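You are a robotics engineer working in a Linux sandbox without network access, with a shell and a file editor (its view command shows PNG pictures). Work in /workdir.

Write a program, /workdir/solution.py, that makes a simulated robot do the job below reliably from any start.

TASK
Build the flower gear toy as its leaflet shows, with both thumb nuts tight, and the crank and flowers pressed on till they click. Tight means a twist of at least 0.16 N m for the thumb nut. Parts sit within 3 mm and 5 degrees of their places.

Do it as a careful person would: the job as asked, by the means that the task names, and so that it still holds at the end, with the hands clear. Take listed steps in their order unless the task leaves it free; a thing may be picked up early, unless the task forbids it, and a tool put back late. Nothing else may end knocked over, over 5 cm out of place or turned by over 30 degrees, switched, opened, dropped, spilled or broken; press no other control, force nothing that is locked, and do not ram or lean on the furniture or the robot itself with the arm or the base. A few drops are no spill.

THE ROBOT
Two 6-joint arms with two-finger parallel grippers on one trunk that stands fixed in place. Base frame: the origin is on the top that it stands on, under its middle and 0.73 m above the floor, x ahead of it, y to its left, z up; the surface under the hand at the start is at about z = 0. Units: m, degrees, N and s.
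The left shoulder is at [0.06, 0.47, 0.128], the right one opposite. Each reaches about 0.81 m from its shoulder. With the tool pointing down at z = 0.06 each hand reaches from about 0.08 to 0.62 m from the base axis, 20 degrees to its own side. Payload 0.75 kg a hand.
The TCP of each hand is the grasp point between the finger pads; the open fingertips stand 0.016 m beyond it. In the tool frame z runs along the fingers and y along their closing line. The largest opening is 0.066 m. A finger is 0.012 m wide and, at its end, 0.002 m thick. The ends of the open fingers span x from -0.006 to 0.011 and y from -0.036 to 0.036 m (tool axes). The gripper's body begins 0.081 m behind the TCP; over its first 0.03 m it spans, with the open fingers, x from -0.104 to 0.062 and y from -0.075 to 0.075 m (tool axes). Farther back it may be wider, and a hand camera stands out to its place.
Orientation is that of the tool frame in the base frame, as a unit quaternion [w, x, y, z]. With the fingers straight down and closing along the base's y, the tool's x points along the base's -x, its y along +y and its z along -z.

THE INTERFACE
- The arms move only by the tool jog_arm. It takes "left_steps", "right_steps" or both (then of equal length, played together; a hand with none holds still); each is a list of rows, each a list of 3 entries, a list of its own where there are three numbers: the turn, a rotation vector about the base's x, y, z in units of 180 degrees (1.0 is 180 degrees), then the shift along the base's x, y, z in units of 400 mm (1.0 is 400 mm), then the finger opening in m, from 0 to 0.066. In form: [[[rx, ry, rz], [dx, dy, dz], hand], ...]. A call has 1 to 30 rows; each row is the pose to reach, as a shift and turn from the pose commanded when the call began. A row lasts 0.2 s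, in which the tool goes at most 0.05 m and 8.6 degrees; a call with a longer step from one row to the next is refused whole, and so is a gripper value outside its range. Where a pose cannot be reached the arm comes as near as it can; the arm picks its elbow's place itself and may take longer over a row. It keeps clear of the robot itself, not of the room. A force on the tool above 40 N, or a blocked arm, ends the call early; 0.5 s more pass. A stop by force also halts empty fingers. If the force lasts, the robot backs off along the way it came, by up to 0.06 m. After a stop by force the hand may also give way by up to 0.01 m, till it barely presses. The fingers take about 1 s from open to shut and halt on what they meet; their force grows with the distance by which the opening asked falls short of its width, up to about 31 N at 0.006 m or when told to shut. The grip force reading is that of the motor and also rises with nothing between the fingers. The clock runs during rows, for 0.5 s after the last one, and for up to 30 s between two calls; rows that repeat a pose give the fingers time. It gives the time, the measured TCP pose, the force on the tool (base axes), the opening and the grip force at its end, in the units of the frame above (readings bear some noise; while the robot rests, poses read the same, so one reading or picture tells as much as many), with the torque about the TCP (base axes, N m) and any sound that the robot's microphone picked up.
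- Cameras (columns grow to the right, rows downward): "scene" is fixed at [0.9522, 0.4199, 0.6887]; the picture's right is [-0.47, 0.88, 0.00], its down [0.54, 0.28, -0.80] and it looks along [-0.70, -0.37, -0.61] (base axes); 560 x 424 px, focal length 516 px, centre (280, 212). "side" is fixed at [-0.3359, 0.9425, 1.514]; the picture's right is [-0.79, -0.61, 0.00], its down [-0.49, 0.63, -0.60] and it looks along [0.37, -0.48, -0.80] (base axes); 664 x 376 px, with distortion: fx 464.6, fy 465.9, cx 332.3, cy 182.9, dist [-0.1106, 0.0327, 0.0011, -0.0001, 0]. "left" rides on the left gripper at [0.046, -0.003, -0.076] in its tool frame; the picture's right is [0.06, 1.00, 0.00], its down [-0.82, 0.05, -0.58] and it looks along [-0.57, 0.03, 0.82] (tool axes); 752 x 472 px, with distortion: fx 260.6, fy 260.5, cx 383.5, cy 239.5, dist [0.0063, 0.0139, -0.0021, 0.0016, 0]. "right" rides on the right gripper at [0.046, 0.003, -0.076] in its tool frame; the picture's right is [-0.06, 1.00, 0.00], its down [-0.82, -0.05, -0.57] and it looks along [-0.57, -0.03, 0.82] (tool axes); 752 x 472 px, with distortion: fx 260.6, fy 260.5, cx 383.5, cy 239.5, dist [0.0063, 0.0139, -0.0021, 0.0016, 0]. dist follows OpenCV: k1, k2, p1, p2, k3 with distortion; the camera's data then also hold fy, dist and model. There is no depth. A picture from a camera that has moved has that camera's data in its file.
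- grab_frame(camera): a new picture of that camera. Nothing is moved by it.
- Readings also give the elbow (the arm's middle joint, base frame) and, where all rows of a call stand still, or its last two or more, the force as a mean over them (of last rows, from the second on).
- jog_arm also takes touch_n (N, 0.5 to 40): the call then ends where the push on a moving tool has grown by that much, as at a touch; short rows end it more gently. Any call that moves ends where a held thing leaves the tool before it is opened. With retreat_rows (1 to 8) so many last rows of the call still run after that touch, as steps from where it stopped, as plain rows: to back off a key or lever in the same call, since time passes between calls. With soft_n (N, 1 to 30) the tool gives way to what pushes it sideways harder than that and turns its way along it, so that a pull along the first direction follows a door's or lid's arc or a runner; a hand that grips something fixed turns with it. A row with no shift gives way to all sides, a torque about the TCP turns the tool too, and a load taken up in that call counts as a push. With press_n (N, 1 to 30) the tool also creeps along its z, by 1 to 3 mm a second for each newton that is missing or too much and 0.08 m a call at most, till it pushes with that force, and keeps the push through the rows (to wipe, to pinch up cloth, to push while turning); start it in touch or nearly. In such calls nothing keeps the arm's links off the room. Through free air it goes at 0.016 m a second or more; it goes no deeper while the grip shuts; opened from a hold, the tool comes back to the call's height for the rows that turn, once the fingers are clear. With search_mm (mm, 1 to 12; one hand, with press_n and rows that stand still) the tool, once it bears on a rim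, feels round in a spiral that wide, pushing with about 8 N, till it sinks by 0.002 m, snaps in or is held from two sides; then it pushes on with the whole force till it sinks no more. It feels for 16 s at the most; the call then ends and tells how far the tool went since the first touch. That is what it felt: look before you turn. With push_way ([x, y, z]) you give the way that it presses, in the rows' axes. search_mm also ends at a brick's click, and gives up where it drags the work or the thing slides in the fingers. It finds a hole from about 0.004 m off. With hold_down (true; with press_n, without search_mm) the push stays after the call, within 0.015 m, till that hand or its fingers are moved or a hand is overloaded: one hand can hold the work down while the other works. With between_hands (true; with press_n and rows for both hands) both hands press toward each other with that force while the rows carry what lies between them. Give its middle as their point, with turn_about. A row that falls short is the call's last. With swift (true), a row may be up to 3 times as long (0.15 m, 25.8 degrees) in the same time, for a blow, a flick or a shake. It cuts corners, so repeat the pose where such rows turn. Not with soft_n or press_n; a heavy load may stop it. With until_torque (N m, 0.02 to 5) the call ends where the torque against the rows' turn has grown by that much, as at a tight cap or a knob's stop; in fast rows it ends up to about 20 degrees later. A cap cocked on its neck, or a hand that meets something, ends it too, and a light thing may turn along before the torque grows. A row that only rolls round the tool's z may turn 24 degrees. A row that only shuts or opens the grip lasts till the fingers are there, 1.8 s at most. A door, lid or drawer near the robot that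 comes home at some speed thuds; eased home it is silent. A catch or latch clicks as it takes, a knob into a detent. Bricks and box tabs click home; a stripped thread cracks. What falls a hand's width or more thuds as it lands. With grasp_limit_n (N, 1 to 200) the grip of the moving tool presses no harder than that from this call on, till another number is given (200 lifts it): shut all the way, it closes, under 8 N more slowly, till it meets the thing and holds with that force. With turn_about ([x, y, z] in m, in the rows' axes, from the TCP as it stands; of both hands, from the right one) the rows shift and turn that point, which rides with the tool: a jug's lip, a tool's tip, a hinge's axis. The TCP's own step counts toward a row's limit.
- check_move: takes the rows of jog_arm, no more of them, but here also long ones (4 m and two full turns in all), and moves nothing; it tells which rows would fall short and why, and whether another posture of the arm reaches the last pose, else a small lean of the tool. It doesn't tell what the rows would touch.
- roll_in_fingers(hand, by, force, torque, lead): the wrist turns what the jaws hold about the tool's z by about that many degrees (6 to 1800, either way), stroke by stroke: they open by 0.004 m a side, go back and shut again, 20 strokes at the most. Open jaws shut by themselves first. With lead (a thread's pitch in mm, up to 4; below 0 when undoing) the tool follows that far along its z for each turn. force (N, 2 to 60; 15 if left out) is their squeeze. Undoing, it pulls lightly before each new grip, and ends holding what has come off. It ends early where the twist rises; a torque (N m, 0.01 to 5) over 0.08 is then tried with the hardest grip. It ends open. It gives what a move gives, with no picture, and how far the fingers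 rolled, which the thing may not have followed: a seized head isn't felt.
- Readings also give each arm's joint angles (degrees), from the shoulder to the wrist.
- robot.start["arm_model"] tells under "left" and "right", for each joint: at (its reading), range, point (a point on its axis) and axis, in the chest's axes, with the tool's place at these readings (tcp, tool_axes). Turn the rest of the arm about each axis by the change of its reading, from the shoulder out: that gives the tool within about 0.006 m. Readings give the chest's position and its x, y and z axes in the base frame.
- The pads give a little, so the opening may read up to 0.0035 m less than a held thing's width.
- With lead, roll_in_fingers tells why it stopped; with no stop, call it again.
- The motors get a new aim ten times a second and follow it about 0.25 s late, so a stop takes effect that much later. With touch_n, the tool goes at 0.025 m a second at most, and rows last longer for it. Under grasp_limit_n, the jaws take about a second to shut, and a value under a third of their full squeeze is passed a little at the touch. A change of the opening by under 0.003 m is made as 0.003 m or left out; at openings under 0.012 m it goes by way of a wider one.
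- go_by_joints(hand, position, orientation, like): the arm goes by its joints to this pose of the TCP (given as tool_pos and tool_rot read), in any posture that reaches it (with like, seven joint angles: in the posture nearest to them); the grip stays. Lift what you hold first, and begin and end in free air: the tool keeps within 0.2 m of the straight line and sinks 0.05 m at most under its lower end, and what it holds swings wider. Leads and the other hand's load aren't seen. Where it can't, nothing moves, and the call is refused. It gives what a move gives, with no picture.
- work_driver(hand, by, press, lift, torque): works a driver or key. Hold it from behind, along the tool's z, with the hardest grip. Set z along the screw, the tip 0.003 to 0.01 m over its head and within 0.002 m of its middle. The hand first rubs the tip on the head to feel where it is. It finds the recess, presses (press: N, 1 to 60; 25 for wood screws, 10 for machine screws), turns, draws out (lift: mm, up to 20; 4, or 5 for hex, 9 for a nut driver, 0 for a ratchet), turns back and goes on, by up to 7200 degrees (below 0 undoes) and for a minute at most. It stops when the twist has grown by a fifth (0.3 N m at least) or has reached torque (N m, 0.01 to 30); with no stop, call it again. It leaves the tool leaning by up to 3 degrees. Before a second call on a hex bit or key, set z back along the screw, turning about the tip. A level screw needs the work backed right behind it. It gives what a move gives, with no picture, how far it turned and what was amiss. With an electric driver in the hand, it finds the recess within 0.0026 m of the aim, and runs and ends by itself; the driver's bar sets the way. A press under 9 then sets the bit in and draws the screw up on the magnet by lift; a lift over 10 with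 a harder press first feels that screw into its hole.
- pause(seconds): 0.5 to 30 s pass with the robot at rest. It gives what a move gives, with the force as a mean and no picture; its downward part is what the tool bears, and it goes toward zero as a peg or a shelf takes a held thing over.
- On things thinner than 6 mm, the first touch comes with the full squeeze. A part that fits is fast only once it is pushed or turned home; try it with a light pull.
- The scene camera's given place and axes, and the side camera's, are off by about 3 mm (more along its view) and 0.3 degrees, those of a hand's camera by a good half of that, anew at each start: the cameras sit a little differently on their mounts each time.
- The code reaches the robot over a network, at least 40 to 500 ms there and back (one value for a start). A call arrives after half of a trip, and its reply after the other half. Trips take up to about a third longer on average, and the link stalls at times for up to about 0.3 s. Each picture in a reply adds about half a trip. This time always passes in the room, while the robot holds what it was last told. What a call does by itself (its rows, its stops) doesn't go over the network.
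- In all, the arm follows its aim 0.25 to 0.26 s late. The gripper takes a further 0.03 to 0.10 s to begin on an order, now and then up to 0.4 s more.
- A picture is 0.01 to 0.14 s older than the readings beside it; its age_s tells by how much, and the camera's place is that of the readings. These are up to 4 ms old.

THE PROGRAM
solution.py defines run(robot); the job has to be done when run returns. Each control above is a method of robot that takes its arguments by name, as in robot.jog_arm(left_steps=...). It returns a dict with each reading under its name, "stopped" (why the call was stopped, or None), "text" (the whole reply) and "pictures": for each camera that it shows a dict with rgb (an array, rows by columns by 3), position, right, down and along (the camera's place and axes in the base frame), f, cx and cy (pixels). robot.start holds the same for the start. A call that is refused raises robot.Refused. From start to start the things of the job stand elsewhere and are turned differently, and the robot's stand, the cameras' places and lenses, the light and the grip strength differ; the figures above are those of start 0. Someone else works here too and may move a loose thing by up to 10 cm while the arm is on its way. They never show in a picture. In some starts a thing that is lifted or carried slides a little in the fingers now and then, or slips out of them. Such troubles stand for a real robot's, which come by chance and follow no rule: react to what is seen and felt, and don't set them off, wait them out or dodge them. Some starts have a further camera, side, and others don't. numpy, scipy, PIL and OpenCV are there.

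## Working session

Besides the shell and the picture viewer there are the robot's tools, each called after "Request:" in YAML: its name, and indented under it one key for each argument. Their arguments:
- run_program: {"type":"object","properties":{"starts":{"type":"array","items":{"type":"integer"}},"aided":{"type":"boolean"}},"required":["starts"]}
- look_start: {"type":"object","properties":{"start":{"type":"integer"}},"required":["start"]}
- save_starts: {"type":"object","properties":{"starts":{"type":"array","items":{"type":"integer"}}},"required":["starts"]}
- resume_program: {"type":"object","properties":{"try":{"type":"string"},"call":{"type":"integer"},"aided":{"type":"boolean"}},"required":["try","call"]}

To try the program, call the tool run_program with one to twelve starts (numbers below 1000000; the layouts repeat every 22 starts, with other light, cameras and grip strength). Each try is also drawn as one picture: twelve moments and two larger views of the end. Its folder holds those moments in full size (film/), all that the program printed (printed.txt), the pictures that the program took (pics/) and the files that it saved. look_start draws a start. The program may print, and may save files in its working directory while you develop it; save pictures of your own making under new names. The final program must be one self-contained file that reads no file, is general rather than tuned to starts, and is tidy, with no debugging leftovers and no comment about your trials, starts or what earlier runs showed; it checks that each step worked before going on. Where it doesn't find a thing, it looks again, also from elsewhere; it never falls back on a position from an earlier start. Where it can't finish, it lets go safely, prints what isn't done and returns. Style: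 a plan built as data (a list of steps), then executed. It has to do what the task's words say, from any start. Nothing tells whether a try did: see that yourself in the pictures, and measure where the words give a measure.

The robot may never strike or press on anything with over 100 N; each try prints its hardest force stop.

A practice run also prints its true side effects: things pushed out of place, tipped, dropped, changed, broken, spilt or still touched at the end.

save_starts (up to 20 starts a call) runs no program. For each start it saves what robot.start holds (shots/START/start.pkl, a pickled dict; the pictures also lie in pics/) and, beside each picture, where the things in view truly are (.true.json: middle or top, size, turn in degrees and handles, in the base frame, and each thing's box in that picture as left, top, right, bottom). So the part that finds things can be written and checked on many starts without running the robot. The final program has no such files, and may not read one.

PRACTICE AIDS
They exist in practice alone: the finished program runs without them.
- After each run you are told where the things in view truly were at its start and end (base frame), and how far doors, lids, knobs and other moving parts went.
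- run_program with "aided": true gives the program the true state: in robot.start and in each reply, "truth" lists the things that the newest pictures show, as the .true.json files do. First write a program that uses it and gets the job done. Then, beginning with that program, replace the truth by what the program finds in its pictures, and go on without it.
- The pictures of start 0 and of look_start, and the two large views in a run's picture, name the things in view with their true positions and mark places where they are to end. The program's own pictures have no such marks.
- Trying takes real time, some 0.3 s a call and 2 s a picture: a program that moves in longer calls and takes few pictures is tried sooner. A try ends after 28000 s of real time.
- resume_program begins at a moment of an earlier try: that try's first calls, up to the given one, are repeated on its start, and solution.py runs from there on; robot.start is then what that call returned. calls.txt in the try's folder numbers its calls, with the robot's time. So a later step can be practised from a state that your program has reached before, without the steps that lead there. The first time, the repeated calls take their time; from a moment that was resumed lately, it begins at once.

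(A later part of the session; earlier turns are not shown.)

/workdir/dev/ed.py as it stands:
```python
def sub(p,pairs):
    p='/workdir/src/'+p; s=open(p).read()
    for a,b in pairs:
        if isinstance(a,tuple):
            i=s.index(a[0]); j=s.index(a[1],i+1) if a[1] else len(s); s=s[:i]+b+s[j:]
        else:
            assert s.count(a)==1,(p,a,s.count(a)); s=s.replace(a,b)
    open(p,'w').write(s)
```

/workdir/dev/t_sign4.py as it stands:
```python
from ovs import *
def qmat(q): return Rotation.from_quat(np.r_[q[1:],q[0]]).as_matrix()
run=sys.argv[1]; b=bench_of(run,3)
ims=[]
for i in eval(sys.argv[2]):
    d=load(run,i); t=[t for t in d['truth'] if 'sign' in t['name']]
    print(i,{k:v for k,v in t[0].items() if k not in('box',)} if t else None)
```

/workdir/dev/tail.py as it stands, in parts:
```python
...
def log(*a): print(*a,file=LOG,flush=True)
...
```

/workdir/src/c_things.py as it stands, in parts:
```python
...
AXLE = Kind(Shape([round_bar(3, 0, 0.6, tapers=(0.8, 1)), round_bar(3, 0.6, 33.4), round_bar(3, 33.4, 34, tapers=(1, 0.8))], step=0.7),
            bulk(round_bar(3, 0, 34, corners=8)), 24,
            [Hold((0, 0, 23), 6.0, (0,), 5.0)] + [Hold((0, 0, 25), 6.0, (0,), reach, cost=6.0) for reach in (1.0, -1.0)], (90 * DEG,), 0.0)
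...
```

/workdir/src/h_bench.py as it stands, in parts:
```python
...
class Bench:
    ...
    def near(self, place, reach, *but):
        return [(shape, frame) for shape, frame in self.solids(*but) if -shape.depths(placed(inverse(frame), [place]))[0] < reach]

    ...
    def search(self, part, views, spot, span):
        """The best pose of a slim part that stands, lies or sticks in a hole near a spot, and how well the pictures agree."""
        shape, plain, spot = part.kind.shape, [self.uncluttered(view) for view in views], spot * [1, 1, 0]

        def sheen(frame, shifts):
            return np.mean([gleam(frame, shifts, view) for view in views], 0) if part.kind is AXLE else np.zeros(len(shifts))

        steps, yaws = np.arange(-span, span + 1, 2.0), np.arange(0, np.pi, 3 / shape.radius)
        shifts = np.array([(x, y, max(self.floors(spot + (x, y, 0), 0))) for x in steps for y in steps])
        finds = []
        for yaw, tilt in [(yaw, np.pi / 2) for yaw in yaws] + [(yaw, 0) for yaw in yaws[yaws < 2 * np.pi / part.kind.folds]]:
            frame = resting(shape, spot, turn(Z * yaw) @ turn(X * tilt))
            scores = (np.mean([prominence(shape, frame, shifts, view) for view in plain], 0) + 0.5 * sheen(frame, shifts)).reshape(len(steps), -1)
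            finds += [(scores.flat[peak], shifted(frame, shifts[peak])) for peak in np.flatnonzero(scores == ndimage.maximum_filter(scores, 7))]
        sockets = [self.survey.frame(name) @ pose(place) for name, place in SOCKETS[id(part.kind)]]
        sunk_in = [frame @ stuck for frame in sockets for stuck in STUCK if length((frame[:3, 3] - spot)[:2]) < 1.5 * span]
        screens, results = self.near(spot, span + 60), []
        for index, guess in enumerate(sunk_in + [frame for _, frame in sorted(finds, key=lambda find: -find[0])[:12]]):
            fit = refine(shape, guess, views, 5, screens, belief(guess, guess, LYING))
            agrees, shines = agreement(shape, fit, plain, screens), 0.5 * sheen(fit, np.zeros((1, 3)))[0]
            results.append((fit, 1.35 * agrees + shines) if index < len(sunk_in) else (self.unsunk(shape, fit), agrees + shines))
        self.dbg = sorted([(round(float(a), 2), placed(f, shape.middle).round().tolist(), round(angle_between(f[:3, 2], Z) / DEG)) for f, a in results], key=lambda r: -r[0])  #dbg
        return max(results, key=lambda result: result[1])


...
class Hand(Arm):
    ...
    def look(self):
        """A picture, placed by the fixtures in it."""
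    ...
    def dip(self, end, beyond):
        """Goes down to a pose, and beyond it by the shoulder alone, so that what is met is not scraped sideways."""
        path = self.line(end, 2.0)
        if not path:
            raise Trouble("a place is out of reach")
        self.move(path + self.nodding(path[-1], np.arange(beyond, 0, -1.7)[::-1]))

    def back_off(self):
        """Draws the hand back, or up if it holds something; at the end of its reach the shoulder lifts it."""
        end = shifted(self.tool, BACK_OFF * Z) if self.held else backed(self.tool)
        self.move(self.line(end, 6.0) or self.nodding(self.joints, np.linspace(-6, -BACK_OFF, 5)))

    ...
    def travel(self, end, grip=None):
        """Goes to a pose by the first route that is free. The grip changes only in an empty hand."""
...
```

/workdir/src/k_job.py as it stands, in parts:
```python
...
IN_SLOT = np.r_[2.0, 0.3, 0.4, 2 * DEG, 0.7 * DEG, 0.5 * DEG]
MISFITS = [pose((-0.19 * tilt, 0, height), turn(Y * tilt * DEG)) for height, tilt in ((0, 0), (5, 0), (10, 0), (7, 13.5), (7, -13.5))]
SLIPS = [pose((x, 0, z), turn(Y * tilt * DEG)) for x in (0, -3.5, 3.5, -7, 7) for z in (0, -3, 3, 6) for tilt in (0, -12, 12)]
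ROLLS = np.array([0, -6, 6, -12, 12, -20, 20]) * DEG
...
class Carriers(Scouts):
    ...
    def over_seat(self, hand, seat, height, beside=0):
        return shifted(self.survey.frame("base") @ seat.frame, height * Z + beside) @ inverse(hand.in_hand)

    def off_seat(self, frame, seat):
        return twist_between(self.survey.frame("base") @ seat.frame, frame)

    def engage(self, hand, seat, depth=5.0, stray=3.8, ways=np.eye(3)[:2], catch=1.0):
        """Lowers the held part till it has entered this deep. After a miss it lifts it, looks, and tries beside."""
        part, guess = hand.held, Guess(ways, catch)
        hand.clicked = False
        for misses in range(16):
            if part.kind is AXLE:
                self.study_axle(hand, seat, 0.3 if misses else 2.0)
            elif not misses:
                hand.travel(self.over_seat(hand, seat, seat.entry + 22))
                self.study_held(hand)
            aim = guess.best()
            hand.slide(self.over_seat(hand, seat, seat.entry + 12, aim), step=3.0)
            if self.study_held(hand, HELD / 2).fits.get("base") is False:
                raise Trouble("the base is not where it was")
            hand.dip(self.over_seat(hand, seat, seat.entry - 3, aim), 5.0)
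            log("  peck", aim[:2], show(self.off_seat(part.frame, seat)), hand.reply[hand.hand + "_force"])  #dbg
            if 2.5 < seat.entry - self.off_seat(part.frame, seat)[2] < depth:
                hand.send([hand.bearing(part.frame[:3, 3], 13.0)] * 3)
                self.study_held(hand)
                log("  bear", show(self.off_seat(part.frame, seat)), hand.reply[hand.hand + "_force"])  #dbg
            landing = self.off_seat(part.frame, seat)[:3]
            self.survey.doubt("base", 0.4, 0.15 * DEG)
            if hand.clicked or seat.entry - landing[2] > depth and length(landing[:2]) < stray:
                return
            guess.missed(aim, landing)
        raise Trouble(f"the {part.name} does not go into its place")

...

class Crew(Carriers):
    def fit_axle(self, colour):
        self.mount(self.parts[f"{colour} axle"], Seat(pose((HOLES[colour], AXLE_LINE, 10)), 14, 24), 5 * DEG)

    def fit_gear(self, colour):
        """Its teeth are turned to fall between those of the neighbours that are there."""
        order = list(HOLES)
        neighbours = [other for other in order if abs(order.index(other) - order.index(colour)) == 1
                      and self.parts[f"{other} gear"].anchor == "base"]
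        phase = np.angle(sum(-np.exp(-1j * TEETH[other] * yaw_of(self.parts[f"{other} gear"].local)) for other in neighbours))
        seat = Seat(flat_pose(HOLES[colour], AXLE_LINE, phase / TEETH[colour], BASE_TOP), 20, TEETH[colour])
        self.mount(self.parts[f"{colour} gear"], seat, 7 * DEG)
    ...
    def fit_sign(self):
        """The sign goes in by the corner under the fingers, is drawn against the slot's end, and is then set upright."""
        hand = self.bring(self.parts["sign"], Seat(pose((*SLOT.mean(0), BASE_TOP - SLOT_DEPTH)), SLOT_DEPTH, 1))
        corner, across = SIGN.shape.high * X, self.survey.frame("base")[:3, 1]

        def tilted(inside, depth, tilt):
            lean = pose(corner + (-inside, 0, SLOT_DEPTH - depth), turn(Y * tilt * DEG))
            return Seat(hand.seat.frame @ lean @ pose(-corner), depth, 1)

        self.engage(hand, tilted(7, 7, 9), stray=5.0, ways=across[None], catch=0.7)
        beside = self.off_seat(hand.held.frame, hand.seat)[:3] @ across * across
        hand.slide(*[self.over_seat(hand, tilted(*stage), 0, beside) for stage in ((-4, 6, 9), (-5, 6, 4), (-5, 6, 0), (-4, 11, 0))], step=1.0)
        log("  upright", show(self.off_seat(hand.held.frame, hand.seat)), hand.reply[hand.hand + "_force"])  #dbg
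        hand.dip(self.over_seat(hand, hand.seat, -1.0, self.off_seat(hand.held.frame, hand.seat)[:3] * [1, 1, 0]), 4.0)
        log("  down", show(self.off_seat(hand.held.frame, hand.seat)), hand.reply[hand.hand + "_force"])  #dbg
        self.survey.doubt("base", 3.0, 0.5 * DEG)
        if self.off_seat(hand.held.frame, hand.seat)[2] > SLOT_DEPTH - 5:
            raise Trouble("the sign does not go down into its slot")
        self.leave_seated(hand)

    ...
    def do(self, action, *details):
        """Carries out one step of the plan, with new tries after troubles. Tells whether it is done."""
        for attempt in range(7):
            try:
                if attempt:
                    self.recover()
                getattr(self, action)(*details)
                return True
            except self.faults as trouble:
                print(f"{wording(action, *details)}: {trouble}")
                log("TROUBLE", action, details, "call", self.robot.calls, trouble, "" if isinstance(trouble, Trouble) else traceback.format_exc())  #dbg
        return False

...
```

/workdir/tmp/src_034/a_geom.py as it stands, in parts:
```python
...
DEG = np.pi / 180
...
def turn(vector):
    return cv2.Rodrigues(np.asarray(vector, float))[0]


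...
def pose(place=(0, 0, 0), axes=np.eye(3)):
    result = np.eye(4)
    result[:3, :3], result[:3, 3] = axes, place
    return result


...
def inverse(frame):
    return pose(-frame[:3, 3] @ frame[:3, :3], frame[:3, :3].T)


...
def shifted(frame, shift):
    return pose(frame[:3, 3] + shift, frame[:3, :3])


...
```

```bash
cd /workdir; grep -n "look\|seated\|inspected\|upright\|TROUBLE\|grasp" runs/048_start159/log.txt | sed -n '/TROUBLE/,$p' | cut -c1-110 | head -70 | awk '{printf "%s | ", $0; if (NR%2==0) print ""}' | cut -c1-220; cd dev; python3 t_sign4.py 2>/dev/null; sed -i 's/b=bench_of(run,3)/b=None/' t_sign4.py; python3 t_sign4.py 048_start159 "range(22,62)" | cut -c1-170
```

```text
47:TROUBLE fit_sign () call 69 dropped on purpose  | 48:  look 27 {'base': True, 'flower': True, 'gear b': True, 'strip': True} 4.7 | 
49:  look 28 {'flower': False, 'base': True, 'strip': True} 0.8 | 50:  look 29 {'flower': False, 'base': True, 'strip': True} 1.4 | 
52:  look 30 {'base': True, 'flower': True, 'gear b': True, 'strip': True} 7.3 | 53:  look 31 {'base': True, 'flower': True} 4.6 | 
54:  look 32 {'base': True, 'flower': True} 3.1 | 55:  look 33 {'base': True, 'flower': True, 'strip': True} 5.1 | 
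56:  look 34 {'base': True, 'flower': True} 3.7 | 57:  look 35 {'flower': True} 5.5 | 
58:  look 36 {'flower': True} 3.5 | 59:  look 37 {'flower': True} 2.4 | 
63:  look 38 {'flower': True} 0.0 | 65:  grasp [-0.55 -1.96  0.58  0.42 -0.22  0.29] width 2.9 4.0 | 
66:  look 39 {'base': True, 'strip': True} 3.7 | 67:  look 40 {'base': True, 'strip': True} 3.1 | 
69:  upright [ 0.52 -4.09  5.47  0.29 -0.21  0.03] [-2.4, -5.9, 4.3] | 71:  look 41 {'base': True, 'flower': True, 'strip': True} 2.5 | 
72:  seated 0.78 [ 0.49  0.03  5.25  0.52  1.11 -0.6 ] | 73:  look 42 {'base': True, 'flower': True, 'gear b': True, 'strip': True} 3.1 | 
74:  look 43 {'base': True, 'flower': True, 'gear b': True, 'strip': True} 6.9 | 75:  look 44 {'base': True, 'flower': True, 'strip': True} 3.8 | 
76:  inspected 0.54 [-0.05 -1.68  9.93  0.36 -0.23 -0.38] | 77:TROUBLE fit_sign () call 117 the sign is not right in its place  | 
78:  look 45 {'base': True, 'flower': True, 'gear b': True, 'strip': True} 1.6 | 79:  look 46 {'base': True, 'flower': True, 'strip': True} 3.0 | 
80:  look 47 {'base': True, 'flower': True, 'strip': True} 1.8 | 81:  look 48 {'base': True, 'flower': True, 'gear b': True, 'strip': True} 9.9 | 
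82:  look 49 {'base': True, 'flower': True} 5.3 | 83:  look 50 {'base': True, 'flower': True} 1.7 | 
84:  look 51 {'base': True, 'flower': True, 'strip': True} 5.9 | 85:  look 52 {'base': True, 'flower': True} 1.3 | 
88:  look 53 {'base': True, 'gear b': True, 'strip': True} 12.9 | 90:  grasp [ 1.16 -0.37 -0.85 -0.07 -0.04 -0.03] width 2.9 4.0 | 
91:  look 54 {'base': True, 'strip': True} 0.5 | 92:  look 55 {'base': True, 'strip': True} 5.7 | 
94:  look 56 {'base': True, 'gear b': True, 'strip': True} 2.3 | 96:  look 57 {'base': True, 'strip': True} 0.4 | 
98:  upright [ 1.32 -3.54  9.41  0.51 -0.32 -0.2 ] [-1.3, -4.3, 11.4] | 100:TROUBLE fit_sign () call 153 the sign does not go down into its slot  | 
101:  look 58 {'base': True, 'flower': True, 'gear b': True} 2.6 | 102:  look 59 {'base': True, 'strip': True} 13.8 | 
103:  look 60 {'base': True, 'strip': True} 0.8 | 105:  upright [ 1.69 -3.37  9.24  0.55 -0.5  -0.16] [-1.4, -3.1, 10.8] | 
107:TROUBLE fit_sign () call 165 the sign does not go down into its slot  | 108:  look 61 {'base': True, 'flower': True, 'gear b': True} 2.1 | 
109:  look 62 {'base': True, 'strip': True} 10.0 | 110:  look 63 {'base': True, 'strip': True} 1.9 | 
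112:  upright [ 0.95 -2.69  9.39  0.72 -0.35  0.15] [-4.4, -8.6, 8.2] | 114:TROUBLE fit_sign () call 177 the sign does not go down into its slot  | 
115:  look 64 {'base': True, 'flower': True, 'gear b': True} 2.3 | 116:  look 65 {'base': True, 'strip': True} 7.9 | 
117:  look 66 {'base': True, 'strip': True} 3.1 | 119:  upright [ 0.66 -2.82  9.17  0.66 -0.3   0.05] [0.1, -0.4, 12.0] | 
121:TROUBLE fit_sign () call 189 the sign does not go down into its slot  | 122:  look 67 {'base': True, 'flower': True, 'gear b': True} 2.2 | 
123:  look 68 {'base': True, 'strip': True} 10.0 | 124:  look 69 {'base': True, 'strip': True} 0.7 | 
126:  upright [ 0.37 -3.43  9.01  0.67 -0.31 -0.14] [-3.3, -8.5, 7.2] | 128:TROUBLE fit_sign () call 201 the sign does not go down into its slot  | 
130:  look 70 {'base': True, 'gear b': True, 'strip': True} 1.6 | 132:  look 71 {'base': True, 'gear b': True, 'strip': True} 2.1 | 
22 {'name': 'gift sign', 'centre': [0.235, -0.4, 0.026], 'size': [0.06, 0.004, 0.042], 'yaw': -90.0, 'tilt': 0, 'foot_top_z': [0.005, 0.047]}
23 {'name': 'gift sign', 'centre': [0.235, -0.4, 0.026], 'size': [0.06, 0.004, 0.042], 'yaw': -90.0, 'tilt': 0, 'foot_top_z': [0.005, 0.047]}
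24 {'name': 'gift sign', 'centre': [0.235, -0.4, 0.026], 'size': [0.06, 0.004, 0.042], 'yaw': -90.0, 'tilt': 0, 'foot_top_z': [0.005, 0.047]}
25 {'name': 'gift sign', 'centre': [0.235, -0.4, 0.026], 'size': [0.06, 0.004, 0.042], 'yaw': -90.0, 'tilt': 0, 'foot_top_z': [0.005, 0.047]}
26 {'name': 'gift sign', 'centre': [0.235, -0.4, 0.026], 'size': [0.06, 0.004, 0.042], 'yaw': -90.0, 'tilt': 0, 'foot_top_z': [0.005, 0.047]}
27 {'name': 'gift sign', 'centre': [0.237, -0.399, 0.038], 'size': [0.06, 0.004, 0.042], 'yaw': -88.0, 'tilt': 0, 'foot_top_z': [0.017, 0.059]}
28 {'name': 'gift sign', 'centre': [0.237, -0.399, 0.038], 'size': [0.06, 0.004, 0.042], 'yaw': -88.0, 'tilt': 0, 'foot_top_z': [0.017, 0.059]}
29 {'name': 'gift sign', 'centre': [0.237, -0.399, 0.038], 'size': [0.06, 0.004, 0.042], 'yaw': -88.0, 'tilt': 0, 'foot_top_z': [0.017, 0.059]}
30 {'name': 'gift sign', 'centre': [0.237, -0.399, 0.038], 'size': [0.06, 0.004, 0.042], 'yaw': -88.0, 'tilt': 0, 'foot_top_z': [0.017, 0.059]}
31 {'name': 'gift sign', 'centre': [0.237, -0.399, 0.038], 'size': [0.06, 0.004, 0.042], 'yaw': -88.0, 'tilt': 0, 'foot_top_z': [0.017, 0.059]}
32 {'name': 'gift sign', 'centre': [0.237, -0.399, 0.038], 'size': [0.06, 0.004, 0.042], 'yaw': -88.0, 'tilt': 0, 'foot_top_z': [0.017, 0.059]}
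33 {'name': 'gift sign', 'centre': [0.237, -0.399, 0.038], 'size': [0.06, 0.004, 0.042], 'yaw': -88.0, 'tilt': 0, 'foot_top_z': [0.017, 0.059]}
34 {'name': 'gift sign', 'centre': [0.237, -0.399, 0.038], 'size': [0.06, 0.004, 0.042], 'yaw': -88.0, 'tilt': 0, 'foot_top_z': [0.017, 0.059]}
35 {'name': 'gift sign', 'centre': [0.237, -0.399, 0.038], 'size': [0.06, 0.004, 0.042], 'yaw': -88.0, 'tilt': 0, 'foot_top_z': [0.017, 0.059]}
36 {'name': 'gift sign', 'centre': [0.237, -0.399, 0.038], 'size': [0.06, 0.004, 0.042], 'yaw': -88.0, 'tilt': 0, 'foot_top_z': [0.017, 0.059]}
37 {'name': 'gift sign', 'centre': [0.237, -0.399, 0.038], 'size': [0.06, 0.004, 0.042], 'yaw': -88.0, 'tilt': 0, 'foot_top_z': [0.017, 0.059]}
38 {'name': 'gift sign', 'centre': [0.237, -0.399, 0.038], 'size': [0.06, 0.004, 0.042], 'yaw': -88.0, 'tilt': 0, 'foot_top_z': [0.017, 0.059]}
39 {'name': 'gift sign', 'centre': [0.242, -0.015, 0.08], 'size': [0.06, 0.004, 0.042], 'yaw': -94.0, 'tilt': 8, 'foot_top_z': [0.054, 0.105]}
40 {'name': 'gift sign', 'centre': [0.241, -0.016, 0.069], 'size': [0.06, 0.004, 0.042], 'yaw': -94.0, 'tilt': 8, 'foot_top_z': [0.043, 0.094]}
41 {'name': 'gift sign', 'centre': [0.243, -0.02, 0.045], 'size': [0.06, 0.004, 0.042], 'yaw': -95.0, 'tilt': 0, 'foot_top_z': [0.024, 0.066]}
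42 {'name': 'gift sign', 'centre': [0.243, -0.02, 0.045], 'size': [0.06, 0.004, 0.042], 'yaw': -95.0, 'tilt': 0, 'foot_top_z': [0.024, 0.066]}
43 {'name': 'gift sign', 'centre': [0.243, -0.02, 0.045], 'size': [0.06, 0.004, 0.042], 'yaw': -95.0, 'tilt': 0, 'foot_top_z': [0.024, 0.066]}
44 {'name': 'gift sign', 'centre': [0.243, -0.02, 0.045], 'size': [0.06, 0.004, 0.042], 'yaw': -95.0, 'tilt': 0, 'foot_top_z': [0.024, 0.066]}
45 {'name': 'gift sign', 'centre': [0.243, -0.02, 0.045], 'size': [0.06, 0.004, 0.042], 'yaw': -95.0, 'tilt': 0, 'foot_top_z': [0.024, 0.066]}
46 {'name': 'gift sign', 'centre': [0.243, -0.02, 0.045], 'size': [0.06, 0.004, 0.042], 'yaw': -95.0, 'tilt': 0, 'foot_top_z': [0.024, 0.066]}
47 {'name': 'gift sign', 'centre': [0.243, -0.02, 0.045], 'size': [0.06, 0.004, 0.042], 'yaw': -95.0, 'tilt': 0, 'foot_top_z': [0.024, 0.066]}
48 {'name': 'gift sign', 'centre': [0.243, -0.02, 0.045], 'size': [0.06, 0.004, 0.042], 'yaw': -95.0, 'tilt': 0, 'foot_top_z': [0.024, 0.066]}
49 {'name': 'gift sign', 'centre': [0.243, -0.02, 0.045], 'size': [0.06, 0.004, 0.042], 'yaw': -95.0, 'tilt': 0, 'foot_top_z': [0.024, 0.066]}
50 {'name': 'gift sign', 'centre': [0.243, -0.02, 0.045], 'size': [0.06, 0.004, 0.042], 'yaw': -95.0, 'tilt': 0, 'foot_top_z': [0.024, 0.066]}
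51 {'name': 'gift sign', 'centre': [0.243, -0.02, 0.045], 'size': [0.06, 0.004, 0.042], 'yaw': -95.0, 'tilt': 0, 'foot_top_z': [0.024, 0.066]}
52 {'name': 'gift sign', 'centre': [0.243, -0.02, 0.045], 'size': [0.06, 0.004, 0.042], 'yaw': -95.0, 'tilt': 0, 'foot_top_z': [0.024, 0.066]}
53 {'name': 'gift sign', 'centre': [0.243, -0.02, 0.045], 'size': [0.06, 0.004, 0.042], 'yaw': -95.0, 'tilt': 0, 'foot_top_z': [0.024, 0.066]}
54 {'name': 'gift sign', 'centre': [0.241, -0.016, 0.075], 'size': [0.06, 0.004, 0.042], 'yaw': -94.0, 'tilt': 8, 'foot_top_z': [0.05, 0.1]}
55 {'name': 'gift sign', 'centre': [0.241, -0.016, 0.066], 'size': [0.06, 0.004, 0.042], 'yaw': -94.0, 'tilt': 8, 'foot_top_z': [0.041, 0.091]}
56 {'name': 'gift sign', 'centre': [0.241, -0.016, 0.049], 'size': [0.06, 0.004, 0.042], 'yaw': -94.0, 'tilt': 8, 'foot_top_z': [0.024, 0.074]}
57 {'name': 'gift sign', 'centre': [0.243, -0.015, 0.067], 'size': [0.06, 0.004, 0.042], 'yaw': -94.0, 'tilt': 8, 'foot_top_z': [0.042, 0.092]}
58 {'name': 'gift sign', 'centre': [0.308, -0.059, 0.175], 'size': [0.06, 0.004, 0.042], 'yaw': 179.0, 'tilt': 0, 'foot_top_z': [0.154, 0.196]}
59 {'name': 'gift sign', 'centre': [0.243, -0.018, 0.077], 'size': [0.06, 0.004, 0.042], 'yaw': -94.0, 'tilt': 8, 'foot_top_z': [0.052, 0.102]}
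60 {'name': 'gift sign', 'centre': [0.242, -0.018, 0.066], 'size': [0.06, 0.004, 0.042], 'yaw': -94.0, 'tilt': 8, 'foot_top_z': [0.041, 0.091]}
61 {'name': 'gift sign', 'centre': [0.307, -0.059, 0.175], 'size': [0.06, 0.004, 0.042], 'yaw': 180.0, 'tilt': 1, 'foot_top_z': [0.154, 0.197]}
```

```bash
cd /workdir/dev; python3 - <<'E'
from ed import sub
sub('h_bench.py',[
('''            results.append((fit, 1.35 * agrees + shines) if index < len(sunk_in)''','''            results.append((fit, favour * agrees + shines) if index < len(sunk_in)'''),
('''        screens, results = self.near(spot, span + 60), []
''','''        screens, favour, results = self.near(spot, span + 60), 1.35 if part.kind is AXLE else 1.0, []
''')])
sub('k_job.py',[
('''MISFITS = [pose((-0.19 * tilt, 0, height), turn(Y * tilt * DEG)) for height, tilt in ((0, 0), (5, 0), (10, 0), (7, 13.5), (7, -13.5))]''',
'''MISFITS = [pose((-0.19 * tilt, 0, height), turn(Y * tilt * DEG))
           for height, tilt in ((0, 0), (5, 0), (10, 0), (14, 0), (7, 13.5), (7, -13.5))]'''),
('''    def engage(self, hand, seat,''','''    def gauge(self, hand, seat, beside):
        """Sets the held part on the flat beside its opening, to learn how far it stands out of the fingers."""
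        hand.travel(self.over_seat(hand, seat, seat.entry + 20, beside))
        hand.look()
        for depth in range(-4, 15, 3):
            hand.dip(self.over_seat(hand, seat, seat.entry - depth, beside), 2.0)
            entered = seat.entry - self.off_seat(hand.held.frame, seat)[2]
            log("  gauge", depth, "%.1f" % entered, hand.reply[hand.hand + "_force"])  #dbg
            if entered < depth - 2:
                break
        hand.in_hand = inverse(hand.tool) @ shifted(hand.held.frame, (entered - 0.5) * Z)
        hand.back_off()

    def engage(self, hand, seat,'''),
('''        self.engage(hand, tilted(7, 7, 9), stray''','''        if self.attempt:
            self.gauge(hand, tilted(7, 7, 9), -7 * across)
        self.engage(hand, tilted(7, 7, 9), stray'''),
('''        for attempt in range(7):
            try:
                if attempt:
''','''        for self.attempt in range(7):
            try:
                if self.attempt:
'''),
])
E
cd ..; cat src/f_arm.py | sed -n 1,132p
```

```text
from e_survey import *


# ---------------------------------------------------------------- moving an arm

SAG = np.array([0, -0.15, -0.09, 0, -0.8, 0]) * DEG
STICK, STICK_BY_LOAD = np.array([[0.1, 0.17, 0.42, 0.15, 0.2, 0.2], [0, 0.08, 0, 0, 0, 0]]) * DEG
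STIFFNESS = np.array([43.0, 265.0, 380.0, 78.0, 37.0, 10.4]) * 1000
OPEN = 66.0


def read_pose(reply, hand):
    w, x, y, z = reply[hand + "_tool_rot"]
    return pose(np.array(reply[hand + "_tool_pos"]) * 1000, Rotation.from_quat([x, y, z, w]).as_matrix())


def read_joints(reply, hand):
    """The joint angles, sharpened by the tool's reading."""
    joints = np.delete(reply[hand + "_joint angles"], 2) * DEG
    tool, points, lines = forward(hand, joints)
    trust = 1 / np.r_[[0.08] * 3, [0.04 * DEG] * 3, [0.035 * DEG] * 6]
    rows = np.r_[jacobian(tool[:3, 3], points, lines), np.eye(6)] * trust[:, None]
    return joints + np.linalg.lstsq(rows, np.r_[twist_between(tool, read_pose(reply, hand)), np.zeros(6)] * trust,
                                    rcond=None)[0]


def sag(hand, joints):
    return SAG * gravity_load(*forward(hand, joints))


def sticking(hand, joints):
    return STICK + STICK_BY_LOAD * np.abs(gravity_load(*forward(hand, joints)))


class Arm:
    """One arm. It keeps track of its aim, which leads the soft joints by their sag and their sticking."""

    def __init__(self, robot, hand, survey):
        self.robot, self.hand, self.survey = robot, hand, survey
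        self.grip, self.clicked = OPEN, False
        self.take(robot.start)
        self.aim = self.joints.copy()
        self.seats = []

    def take(self, reply):
        self.reply = reply
        self.joints = read_joints(reply, self.hand)
        self.width = reply[self.hand + "_width"] * 1000
        self.clicked |= any(sound in str(reply.get("heard")) for sound in ("snap", "click"))

    @property
    def tool(self):
        return self.survey.tool(self.hand, self.joints)

    def joints_for(self, tool):
        return self.survey.joints_for(self.hand, tool)

    def send(self, aims, grip=None, swing=8.3, **options):
        """Plays aims (joint angles), one a row. Gives why it was stopped, or None."""
        self.grip = self.grip if grip is None else float(np.clip(grip, 0, OPEN))
        aims = [row for last, aim in zip([self.aim] + aims, aims) for row in joint_path(self.hand, last, aim, 48.0, swing)]
        for first in range(0, len(aims), 30):
            start, part = forward(self.hand, self.aim)[0], aims[first:first + 30]
            twists = [twist_between(start, forward(self.hand, aim)[0]) for aim in part]
            rows = [[list(twist[3:] / np.pi), list(twist[:3] / 400), self.grip / 1000] for twist in twists]
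            self.take(self.robot.jog_arm(**{self.hand + "_steps": rows}, **options))
            self.aim = part[-1]
            if self.reply["stopped"] or "out of reach" in self.reply["text"]:
                self.aim = self.joints + sag(self.hand, self.joints)
                return self.reply["stopped"] or "it fell short"
        return None

    def reset_aim(self):
        """Sets the aim outright, where a call has left it unknown."""
        self.aim = np.clip(self.joints + sag(self.hand, self.joints), *JOINT_RANGE)
        aim = forward(self.hand, self.aim)[0]
        x, y, z, w = Rotation.from_matrix(aim[:3, :3]).as_quat()
        self.take(self.robot.go_by_joints(hand=self.hand, position=list(aim[:3, 3] / 1000), orientation=[w, x, y, z],
                                          like=list(np.insert(self.aim, 2, 0) / DEG)))

    def follow(self, path, grip=None, rest=1, **options):
        """Leads the joints along a path of readings."""
        last, aims = self.joints, []
        lead = self.aim - last - sag(self.hand, last)
        for joints in path:
            most = sticking(self.hand, joints)
            lead, last = np.clip(lead + 3 * (joints - last), -most, most), joints
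            aims.append(joints + sag(self.hand, joints) + lead)
        return self.send(aims + aims[-1:] * rest, grip, **options)

    def bearing(self, point, force):
        """The aim that winds the joints' springs so as to push plumb down on a point. Their friction takes up about 6 N."""
        _, points, lines = forward(self.hand, self.joints + self.survey.offsets(self.hand))
        return self.joints + sag(self.hand, self.joints) - force * jacobian(point, points, lines)[2] / STIFFNESS

    @property
    def rolled(self):
        """The last joint's angle, counted clockwise as seen along the tool."""
        return -SIDE[self.hand] * self.joints[5]

    def roll(self, angle, pace=22.0, **options):
        """Turns the last joint alone to this angle, by pace degrees a row. Gives why it was stopped, or None."""
        return self.send([np.r_[self.aim[:5], -SIDE[self.hand] * angle]], swing=pace, **options)

    def relax(self, grip=None):
        """Lets the joints' springs go slack where the arm stands."""
        self.send([self.joints + sag(self.hand, self.joints)], grip)

    @property
    def twist(self):
        """The torque with which the tool turns clockwise."""
        return float(-self.tool[:3, 2] @ self.reply[self.hand + "_moment"])

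    def look(self):
        picture = self.robot.grab_frame(camera=self.hand)["pictures"][self.hand]
        camera, seat = reported_pose(picture), CAMERA_SEAT[self.hand]
        self.seats.append(twist_between(seat, inverse(read_pose(self.reply, self.hand)) @ camera))
        self.joints = backward(self.hand, camera @ inverse(nudged(seat, np.mean(self.seats, 0))))
        return View(self.hand, picture, self.joints, self.width)


def joint_path(hand, start, end, stride=40.0, swing=7.0):
    """Steps straight through the joints' space, none too long for a row."""
    count = 1
    while True:
        path = [start + (end - start) * k / count for k in range(count + 1)]
        tools = [forward(hand, joints)[0] for joints in path]
        twists = np.array([twist_between(a, b) for a, b in zip(tools, tools[1:])])
        over = max(np.linalg.norm(twists[:, :3], axis=1).max() / stride, np.linalg.norm(twists[:, 3:], axis=1).max() / (swing * DEG))
        if over <= 1:
            return path[1:]
        count = max(count + 1, int(count * over))
```

```bash
cd /workdir/dev; python3 - <<'E'
from ed import sub
sub('k_job.py',[
('''        if self.attempt:
            self.gauge''','''        if self.retrying:
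            self.gauge'''),
('''        for self.attempt in range(7):
            try:
                if self.attempt:
''','''        for attempt in range(7):
            self.retrying = attempt > 0
            try:
                if self.retrying:
'''),
('''class Crew(Carriers):
''','''class Crew(Carriers):
    retrying = False

'''),
])
E
cd ..; python3 dev/build.py exp=exp9
```

```text
2418 lines
```

Request:
run_program:
  starts: [155,159,154,152,157,160]

```text
start 155: the program ran to its end; ended at 355 s after 175 calls; force stops 0; side effects: none; picture: runs/049_start155/film.png
truly, at the start (base frame, m): gear toy base middle [0.284, -0.035, 0.027], turned -93.0 degrees; steel axle middle [0.225, 0.37, 0.022], turned -90.0 degrees; green hub gear middle [0.289, 0.174, 0.034], turned 175.0 degrees; red hub gear middle [0.409, 0.373, 0.034], turned 107.0 degrees; yellow hub gear middle [0.279, 0.329, 0.034], turned 117.0 degrees; blue hub gear middle [0.388, 0.266, 0.034], turned 168.0 degrees; pink hub gear middle [0.309, 0.46, 0.011], turned 160.0 degrees; bridge strip middle [0.394, -0.011, 0.018], turned -91.0 degrees; gift sign middle [0.242, -0.427, 0.026], turned -89.0 degrees; green crank middle [0.375, -0.47, 0.025], turned -70.0 degrees; red flower middle [0.284, -0.436, 0.028], turned -64.0 degrees; yellow flower middle [0.418, -0.366, 0.028], turned 12.0 degrees; blue flower middle [0.349, -0.408, 0.028], turned -1.0 degrees; pink flower middle [0.342, -0.315, 0.028], turned 170.0 degrees; thumb nut middle [0.179, -0.023, 0.007], turned -97.0 degrees; thumb nut middle [0.288, -0.266, 0.024], turned -12.0 degrees
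truly, at the end (base frame, m): gear toy base middle [0.284, -0.035, 0.027], turned -93.0 degrees; green hub gear middle [0.289, 0.174, 0.034], turned 175.0 degrees; red hub gear middle [0.409, 0.373, 0.034], turned 107.0 degrees; yellow hub gear middle [0.279, 0.329, 0.034], turned 117.0 degrees; blue hub gear middle [0.388, 0.266, 0.034], turned 168.0 degrees; pink hub gear middle [0.309, 0.46, 0.011], turned 160.0 degrees; bridge strip middle [0.394, -0.011, 0.018], turned -91.0 degrees; gift sign middle [0.24, -0.033, 0.031], turned -93.0 degrees; green crank middle [0.374, -0.471, 0.025], turned -71.0 degrees; red flower middle [0.285, -0.436, 0.028], turned -64.0 degrees; yellow flower middle [0.417, -0.367, 0.028], turned 12.0 degrees; blue flower middle [0.348, -0.408, 0.028], turned -2.0 degrees; pink flower middle [0.341, -0.315, 0.028], turned 170.0 degrees; thumb nut middle [0.179, -0.023, 0.007], turned -97.0 degrees; thumb nut middle [0.287, -0.266, 0.024], turned -12.0 degrees; flower board middle [0.316, -0.366, 0.012], turned -90.0 degrees
fit sign: dropped on purpose

start 159: the program ran to its end; ended at 308 s after 153 calls; force stops 0; side effects: none; picture: runs/049_start159/film.png
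truly, at the start (base frame, m): gear toy base middle [0.286, -0.019, 0.027], turned -94.0 degrees; green hub gear middle [0.282, 0.238, 0.034], turned -88.0 degrees; red hub gear middle [0.37, 0.415, 0.032], turned 84.0 degrees; yellow hub gear middle [0.281, 0.397, 0.034], turned 110.0 degrees; blue hub gear middle [0.368, 0.211, 0.034], turned -37.0 degrees; pink hub gear middle [0.37, 0.286, 0.034], turned -20.0 degrees; bridge strip middle [0.4, -0.025, 0.018], turned -90.0 degrees; gift sign middle [0.235, -0.4, 0.026], turned -90.0 degrees; green crank middle [0.429, -0.212, 0.008], turned -77.0 degrees; red flower middle [0.392, -0.296, 0.028], turned -66.0 degrees; yellow flower middle [0.337, -0.391, 0.028], turned 115.0 degrees; blue flower middle [0.413, -0.428, 0.028], turned 27.0 degrees; pink flower middle [0.311, -0.222, 0.028], turned -126.0 degrees; thumb nut middle [0.18, -0.248, 0.007], turned 56.0 degrees; thumb nut middle [0.221, -0.337, 0.024], turned 12.0 degrees; gear toy leaflet middle [0.542, 0.057, 0.133], turned -91.0 degrees
truly, at the end (base frame, m): gear toy base middle [0.285, -0.022, 0.027], turned -93.0 degrees; green hub gear middle [0.282, 0.238, 0.034], turned -88.0 degrees; red hub gear middle [0.37, 0.415, 0.032], turned 84.0 degrees; yellow hub gear middle [0.281, 0.397, 0.034], turned 110.0 degrees; blue hub gear middle [0.368, 0.211, 0.034], turned -37.0 degrees; pink hub gear middle [0.37, 0.286, 0.034], turned -20.0 degrees; bridge strip middle [0.4, -0.025, 0.018], turned -90.0 degrees; gift sign middle [0.241, -0.02, 0.031], turned -93.0 degrees; green crank middle [0.429, -0.212, 0.008], turned -77.0 degrees; red flower middle [0.39, -0.297, 0.028], turned -66.0 degrees; yellow flower middle [0.334, -0.392, 0.028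], turned 115.0 degrees; blue flower middle [0.41, -0.429, 0.028], turned 26.0 degrees; pink flower middle [0.31, -0.223, 0.028], turned -126.0 degrees; thumb nut middle [0.18, -0.248, 0.007], turned 56.0 degrees; thumb nut middle [0.219, -0.337, 0.024], turned 11.0 degrees; flower board middle [0.307, -0.341, 0.012], turned -91.0 degrees
fit sign: dropped on purpose

start 154: the program ran to its end; ended at 316 s after 157 calls; force stops 0; side effects: none; picture: runs/049_start154/film.png
truly, at the start (base frame, m): gear toy base middle [0.283, -0.021, 0.027], turned -92.0 degrees; steel axle middle [0.225, 0.37, 0.022], turned -90.0 degrees; green hub gear middle [0.282, 0.22, 0.034], turned 115.0 degrees; steel axle middle [0.225, 0.33, 0.022], turned -90.0 degrees; red hub gear middle [0.41, 0.419, 0.031], turned -84.0 degrees; yellow hub gear middle [0.32, 0.391, 0.034], turned -133.0 degrees; blue hub gear middle [0.38, 0.215, 0.034], turned -39.0 degrees; pink hub gear middle [0.376, 0.305, 0.034], turned -134.0 degrees; bridge strip middle [0.403, -0.043, 0.018], turned -89.0 degrees; gift sign middle [0.235, -0.4, 0.026], turned -90.0 degrees; green crank middle [0.282, -0.345, 0.025], turned -24.0 degrees; red flower middle [0.328, -0.25, 0.028], turned -172.0 degrees; yellow flower middle [0.412, -0.294, 0.028], turned -161.0 degrees; blue flower middle [0.391, -0.36, 0.028], turned 25.0 degrees; pink flower middle [0.335, -0.459, 0.028], turned -97.0 degrees; thumb nut middle [0.177, -0.017, 0.007], turned 170.0 degrees
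truly, at the end (base frame, m): gear toy base middle [0.283, -0.023, 0.027], turned -92.0 degrees; steel axle middle [0.225, 0.37, 0.022], turned -90.0 degrees; green hub gear middle [0.282, 0.22, 0.034], turned 115.0 degrees; steel axle middle [0.225, 0.33, 0.022], turned -90.0 degrees; red hub gear middle [0.41, 0.419, 0.031], turned -84.0 degrees; yellow hub gear middle [0.32, 0.391, 0.034], turned -133.0 degrees; blue hub gear middle [0.38, 0.215, 0.034], turned -39.0 degrees; pink hub gear middle [0.376, 0.305, 0.034], turned -134.0 degrees; bridge strip middle [0.403, -0.043, 0.018], turned -89.0 degrees; gift sign middle [0.239, -0.022, 0.031], turned -92.0 degrees; green crank middle [0.281, -0.345, 0.025], turned -24.0 degrees; red flower middle [0.328, -0.25, 0.028], turned -172.0 degrees; yellow flower middle [0.411, -0.294, 0.028], turned -161.0 degrees; blue flower middle [0.39, -0.36, 0.028], turned 25.0 degrees; pink flower middle [0.334, -0.459, 0.028], turned -97.0 degrees; thumb nut middle [0.177, -0.017, 0.007], turned 170.0 degrees
fit sign: dropped on purpose

start 152: the program ran to its end; ended at 358 s after 164 calls; force stops 0; side effects: none; picture: runs/049_start152/film.png
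truly, at the start (base frame, m): gear toy base middle [0.284, -0.02, 0.027], turned -87.0 degrees; green hub gear middle [0.244, 0.406, 0.034], turned 177.0 degrees; red hub gear middle [0.345, 0.365, 0.034], turned -72.0 degrees; yellow hub gear middle [0.242, 0.314, 0.034], turned -31.0 degrees; blue hub gear middle [0.349, 0.215, 0.034], turned -38.0 degrees; pink hub gear middle [0.352, 0.29, 0.034], turned -21.0 degrees; bridge strip middle [0.394, -0.019, 0.018], turned -91.0 degrees; gift sign middle [0.235, -0.4, 0.026], turned -90.0 degrees; green crank middle [0.321, -0.496, 0.008], turned -92.0 degrees; red flower middle [0.268, -0.408, 0.028], turned 87.0 degrees; yellow flower middle [0.455, -0.179, 0.011], turned -129.0 degrees; blue flower middle [0.281, -0.335, 0.028], turned -18.0 degrees; pink flower middle [0.492, -0.453, 0.011], turned 116.0 degrees; thumb nut middle [0.178, -0.211, 0.007], turned 108.0 degrees; thumb nut middle [0.366, -0.378, 0.024], turned 46.0 degrees; bridge rest middle [0.394, -0.019, 0.007], turned -91.0 degrees
truly, at the end (base frame, m): gear toy base middle [0.282, -0.026, 0.027], turned -86.0 degrees; green hub gear middle [0.244, 0.406, 0.034], turned 177.0 degrees; red hub gear middle [0.345, 0.365, 0.034], turned -72.0 degrees; yellow hub gear middle [0.242, 0.314, 0.034], turned -31.0 degrees; blue hub gear middle [0.349, 0.215, 0.034], turned -38.0 degrees; pink hub gear middle [0.352, 0.29, 0.034], turned -21.0 degrees; bridge strip middle [0.394, -0.019, 0.018], turned -91.0 degrees; gift sign middle [0.239, -0.029, 0.031], turned -87.0 degrees; green crank middle [0.321, -0.496, 0.008], turned -92.0 degrees; red flower middle [0.267, -0.408, 0.028], turned 87.0 degrees; yellow flower middle [0.455, -0.179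, 0.011], turned -129.0 degrees; blue flower middle [0.28, -0.335, 0.028], turned -18.0 degrees; pink flower middle [0.492, -0.453, 0.011], turned 116.0 degrees; thumb nut middle [0.178, -0.211, 0.007], turned 108.0 degrees; thumb nut middle [0.365, -0.378, 0.024], turned 46.0 degrees; gear board middle [0.277, 0.288, 0.009], turned -89.0 degrees
fit sign: dropped on purpose

start 157: the program ran to its end; ended at 251 s after 147 calls; force stops 0; side effects: none; picture: runs/049_start157/film.png
truly, at the start (base frame, m): gear toy base middle [0.293, 0.041, 0.027], turned -89.0 degrees; green hub gear middle [0.295, 0.295, 0.034], turned -90.0 degrees; steel axle middle [0.225, 0.38, 0.022], turned -90.0 degrees; red hub gear middle [0.43, 0.411, 0.031], turned 95.0 degrees; yellow hub gear middle [0.295, 0.385, 0.034], turned -56.0 degrees; blue hub gear middle [0.38, 0.265, 0.034], turned -39.0 degrees; pink hub gear middle [0.272, 0.456, 0.034], turned 37.0 degrees; bridge strip middle [0.399, 0.029, 0.018], turned -90.0 degrees; gift sign middle [0.235, -0.35, 0.026], turned -90.0 degrees; green crank middle [0.315, -0.197, 0.025], turned -4.0 degrees; red flower middle [0.486, -0.421, 0.011], turned -74.0 degrees; yellow flower middle [0.309, -0.355, 0.028], turned 102.0 degrees; blue flower middle [0.218, -0.427, 0.011], turned 73.0 degrees; pink flower middle [0.434, -0.145, 0.017], turned 172.0 degrees; thumb nut middle [0.176, -0.147, 0.007], turned 13.0 degrees; thumb nut middle [0.319, -0.246, 0.024], turned 166.0 degrees
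truly, at the end (base frame, m): gear toy base middle [0.293, 0.039, 0.027], turned -89.0 degrees; steel axle middle [0.225, 0.42, 0.022], turned -90.0 degrees; green hub gear middle [0.295, 0.295, 0.034], turned -90.0 degrees; steel axle middle [0.225, 0.38, 0.022], turned -90.0 degrees; red hub gear middle [0.43, 0.411, 0.031], turned 95.0 degrees; yellow hub gear middle [0.295, 0.385, 0.034], turned -56.0 degrees; blue hub gear middle [0.38, 0.265, 0.034], turned -39.0 degrees; pink hub gear middle [0.272, 0.456, 0.034], turned 37.0 degrees; bridge strip middle [0.399, 0.029, 0.018], turned -90.0 degrees; gift sign middle [0.249, 0.039, 0.031], turned -89.0 degrees; green crank middle [0.315, -0.197, 0.025], turned -4.0 degrees; red flower middle [0.486, -0.421, 0.011], turned -74.0 degrees; yellow flower middle [0.309, -0.355, 0.028], turned 102.0 degrees; blue flower middle [0.218, -0.427, 0.011], turned 73.0 degrees; pink flower middle [0.434, -0.145, 0.017], turned 172.0 degrees; thumb nut middle [0.176, -0.147, 0.007], turned 13.0 degrees
fit sign: dropped on purpose

start 160: the program ran to its end; ended at 415 s after 190 calls; force stops 0; side effects: none; picture: runs/049_start160/film.png
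truly, at the start (base frame, m): gear toy base middle [0.279, -0.013, 0.027], turned -88.0 degrees; green hub gear middle [0.287, 0.248, 0.034], turned -87.0 degrees; red hub gear middle [0.418, 0.403, 0.029], turned -100.0 degrees; yellow hub gear middle [0.224, 0.408, 0.034], turned 98.0 degrees; blue hub gear middle [0.373, 0.222, 0.034], turned -36.0 degrees; pink hub gear middle [0.374, 0.297, 0.034], turned -19.0 degrees; bridge strip middle [0.394, -0.013, 0.018], turned -95.0 degrees; gift sign middle [0.233, -0.397, 0.026], turned -92.0 degrees; green crank middle [0.328, -0.505, 0.008], turned 177.0 degrees; red flower middle [0.335, -0.371, 0.028], turned 179.0 degrees; yellow flower middle [0.333, -0.297, 0.028], turned -116.0 degrees; blue flower middle [0.273, -0.341, 0.028], turned -29.0 degrees; pink flower middle [0.314, -0.22, 0.028], turned -7.0 degrees; thumb nut middle [0.185, -0.117, 0.007], turned -167.0 degrees; thumb nut middle [0.361, -0.471, 0.012], turned 58.0 degrees; bridge rest middle [0.394, -0.013, 0.007], turned -95.0 degrees
truly, at the end (base frame, m): gear toy base middle [0.278, -0.016, 0.027], turned -88.0 degrees; green hub gear middle [0.287, 0.248, 0.034], turned -87.0 degrees; red hub gear middle [0.418, 0.403, 0.029], turned -100.0 degrees; yellow hub gear middle [0.224, 0.408, 0.034], turned 98.0 degrees; blue hub gear middle [0.373, 0.222, 0.034], turned -36.0 degrees; pink hub gear middle [0.374, 0.297, 0.034], turned -19.0 degrees; bridge strip middle [0.394, -0.013, 0.018], turned -95.0 degrees; gift sign middle [0.235, -0.017, 0.031], turned -88.0 degrees; green crank middle [0.328, -0.505, 0.008], turned 177.0 degrees; red flower middle [0.333, -0.372, 0.028], turned 179.0 degrees; yellow flower middle [0.331,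 -0.298, 0.028], turned -116.0 degrees; blue flower middle [0.271, -0.341, 0.028], turned -29.0 degrees; pink flower middle [0.313, -0.221, 0.028], turned -7.0 degrees; thumb nut middle [0.185, -0.117, 0.007], turned -167.0 degrees; thumb nut middle [0.36, -0.472, 0.012], turned 58.0 degrees; gear board middle [0.299, 0.294, 0.009], turned -87.0 degrees
fit sign: dropped on purpose
```

```bash
cd /workdir; for s in 155 159 154 152 157 160; do echo == $s; grep -v "  look" runs/049_start$s/log.txt | sed -n '/dropped on purpose/,$p' | grep -E "gauge|peck|upright|down|inspected|held|TROUBLE|^ leg" | cut -c1-100 | awk '/gauge/{printf "g%s:%s ",$2,$3; next} /peck/{printf "peck "; next} /held/{printf "h%s ",$2; next} /^ leg/{printf "leg(%s) ",$4; next} {print}'; done
python3 dev/build.py final; grep -n "log(\|dbg\|traceback\|show(\|describe(\|open(\|pickle\|truth" solution.py; python3 -m pyflakes solution.py 2>&1 | head; awk 'length>140' solution.py | wc -l; head -30 solution.py
```

```text
== 155
TROUBLE fit_sign () call 69 dropped on purpose 
leg(60.0) h0.81 leg(60.0) h0.76 leg(60.0) h0.68 leg(60.0) g-4:-2.5 g-1:0.6 g2:3.3 g5:4.8 g8:4.9 h0.68 h0.48 peck h0.60   upright [-1.36 -2.66  6.    0.38 -0.01 -0.34] [0.4, -5.9, 2.5]
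  down [-1.4  -2.13 -1.3   0.59 -0.21 -0.5 ] [-0.2, 2.2, 6.0]
  inspected 0.75 [-0.08 -0.36 -0.71 -0.65  0.36  0.23]
== 159
TROUBLE fit_sign () call 69 dropped on purpose 
leg(60.0) h0.70 leg(60.0) g-4:0.2 g-1:-0.3 g2:1.5 g5:1.7 h0.85 h0.74 peck h0.76 peck h0.78 peck h0.77 peck   upright [-1.32 -2.15  3.84  0.6  -0.38  0.42] [-9.3, -7.9, 1.7]
  down [-1.2  -2.01 -1.32  0.11 -0.12  0.14] [-9.2, -10.3, 3.6]
  inspected 0.74 [-0.07 -0.29 -0.4   0.01  0.16 -0.03]
== 154
TROUBLE fit_sign () call 76 dropped on purpose 
leg(60.0) h0.74 leg(60.0) g-4:-2.2 g-1:1.0 g2:1.0 g5:1.2 h0.77 h0.78 peck h0.77 peck h0.77 peck   upright [-0.5  -1.97  6.43  0.46 -0.05  0.6 ] [-5.6, -5.0, 3.3]
  down [-0.61 -2.05 -0.47  0.11  0.31 -0.11] [-1.2, -0.3, 6.2]
  inspected 0.76 [ 0.11 -0.26 -0.66 -0.19 -0.13 -0.53]
== 152
TROUBLE fit_sign () call 76 dropped on purpose 
leg(4.0) g-4:-3.0 g-1:0.3 g2:0.3 g5:0.6 peck   upright [-2.77 -0.36  5.13  0.57 -0.1  -0.04] [-1.2, -1.4, 2.9]
  down [-2.48  0.26  0.06 -0.05  0.03  0.15] [-5.5, -11.5, 6.6]
  inspected 0.75 [ 0.09  0.43 -0.89 -0.1   0.62 -0.3 ]
== 157
TROUBLE fit_sign () call 69 dropped on purpose 
leg(4.0) g-4:-2.7 g-1:0.7 g2:0.3 g5:0.2 peck peck peck peck peck peck peck   upright [-0.52 -1.73  5.6   0.68 -0.38  0.24] [0.7, 1.5, 3.4]
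  down [-0.57 -1.83 -0.79  0.02  0.12 -0.07] [-5.1, -11.0, 2.9]
  inspected 0.75 [ 0.02 -0.11 -0.92  0.38  0.26 -0.1 ]
== 160
TROUBLE fit_sign () call 76 dropped on purpose 
leg(4.0) g-4:-1.8 g-1:0.5 g2:0.5 g5:0.4 peck peck peck peck peck peck peck peck peck   upright [-0.39 -2.16  5.85  0.47 -0.27  0.05] [0.5, 1.6, 4.0]
  down [-0.36 -1.64 -0.2   0.27  0.1  -0.05] [-3.2, -7.3, 4.7]
  inspected 0.76 [ 0.21 -0.11 -0.71 -0.42  0.53 -0.05]
2314 lines
1152:            inside, outside = np.split(np.where(shown, np.log(sampled(view.rgb, at).min(2) + 10.0), np.nan), 2, 1)
python3.13: No module named pyflakes
6
"""Builds the flower gear toy in the order of its leaflet. The steps are listed in PLAN, at the end of the file.

The hand cameras do all the measuring: the edges of the base and the boards tell where a hand truly is, and the parts
are found by their colours and fitted by their edges. Lengths are in mm and angles in radians; a pose is a 4 x 4 matrix.
"""
from collections import namedtuple
from contextlib import suppress
from copy import copy

import cv2
import numpy as np
from scipy import ndimage
from scipy.spatial import ConvexHull
from scipy.spatial.transform import Rotation

DEG = np.pi / 180
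X, Y, Z = np.eye(3)


# ---------------------------------------------------------------- geometry

def unit(v):
    return v / np.maximum(np.linalg.norm(v, axis=-1, keepdims=True), 1e-12)


def length(v):
    return float(np.linalg.norm(v))


def angle_between(a, b):
```

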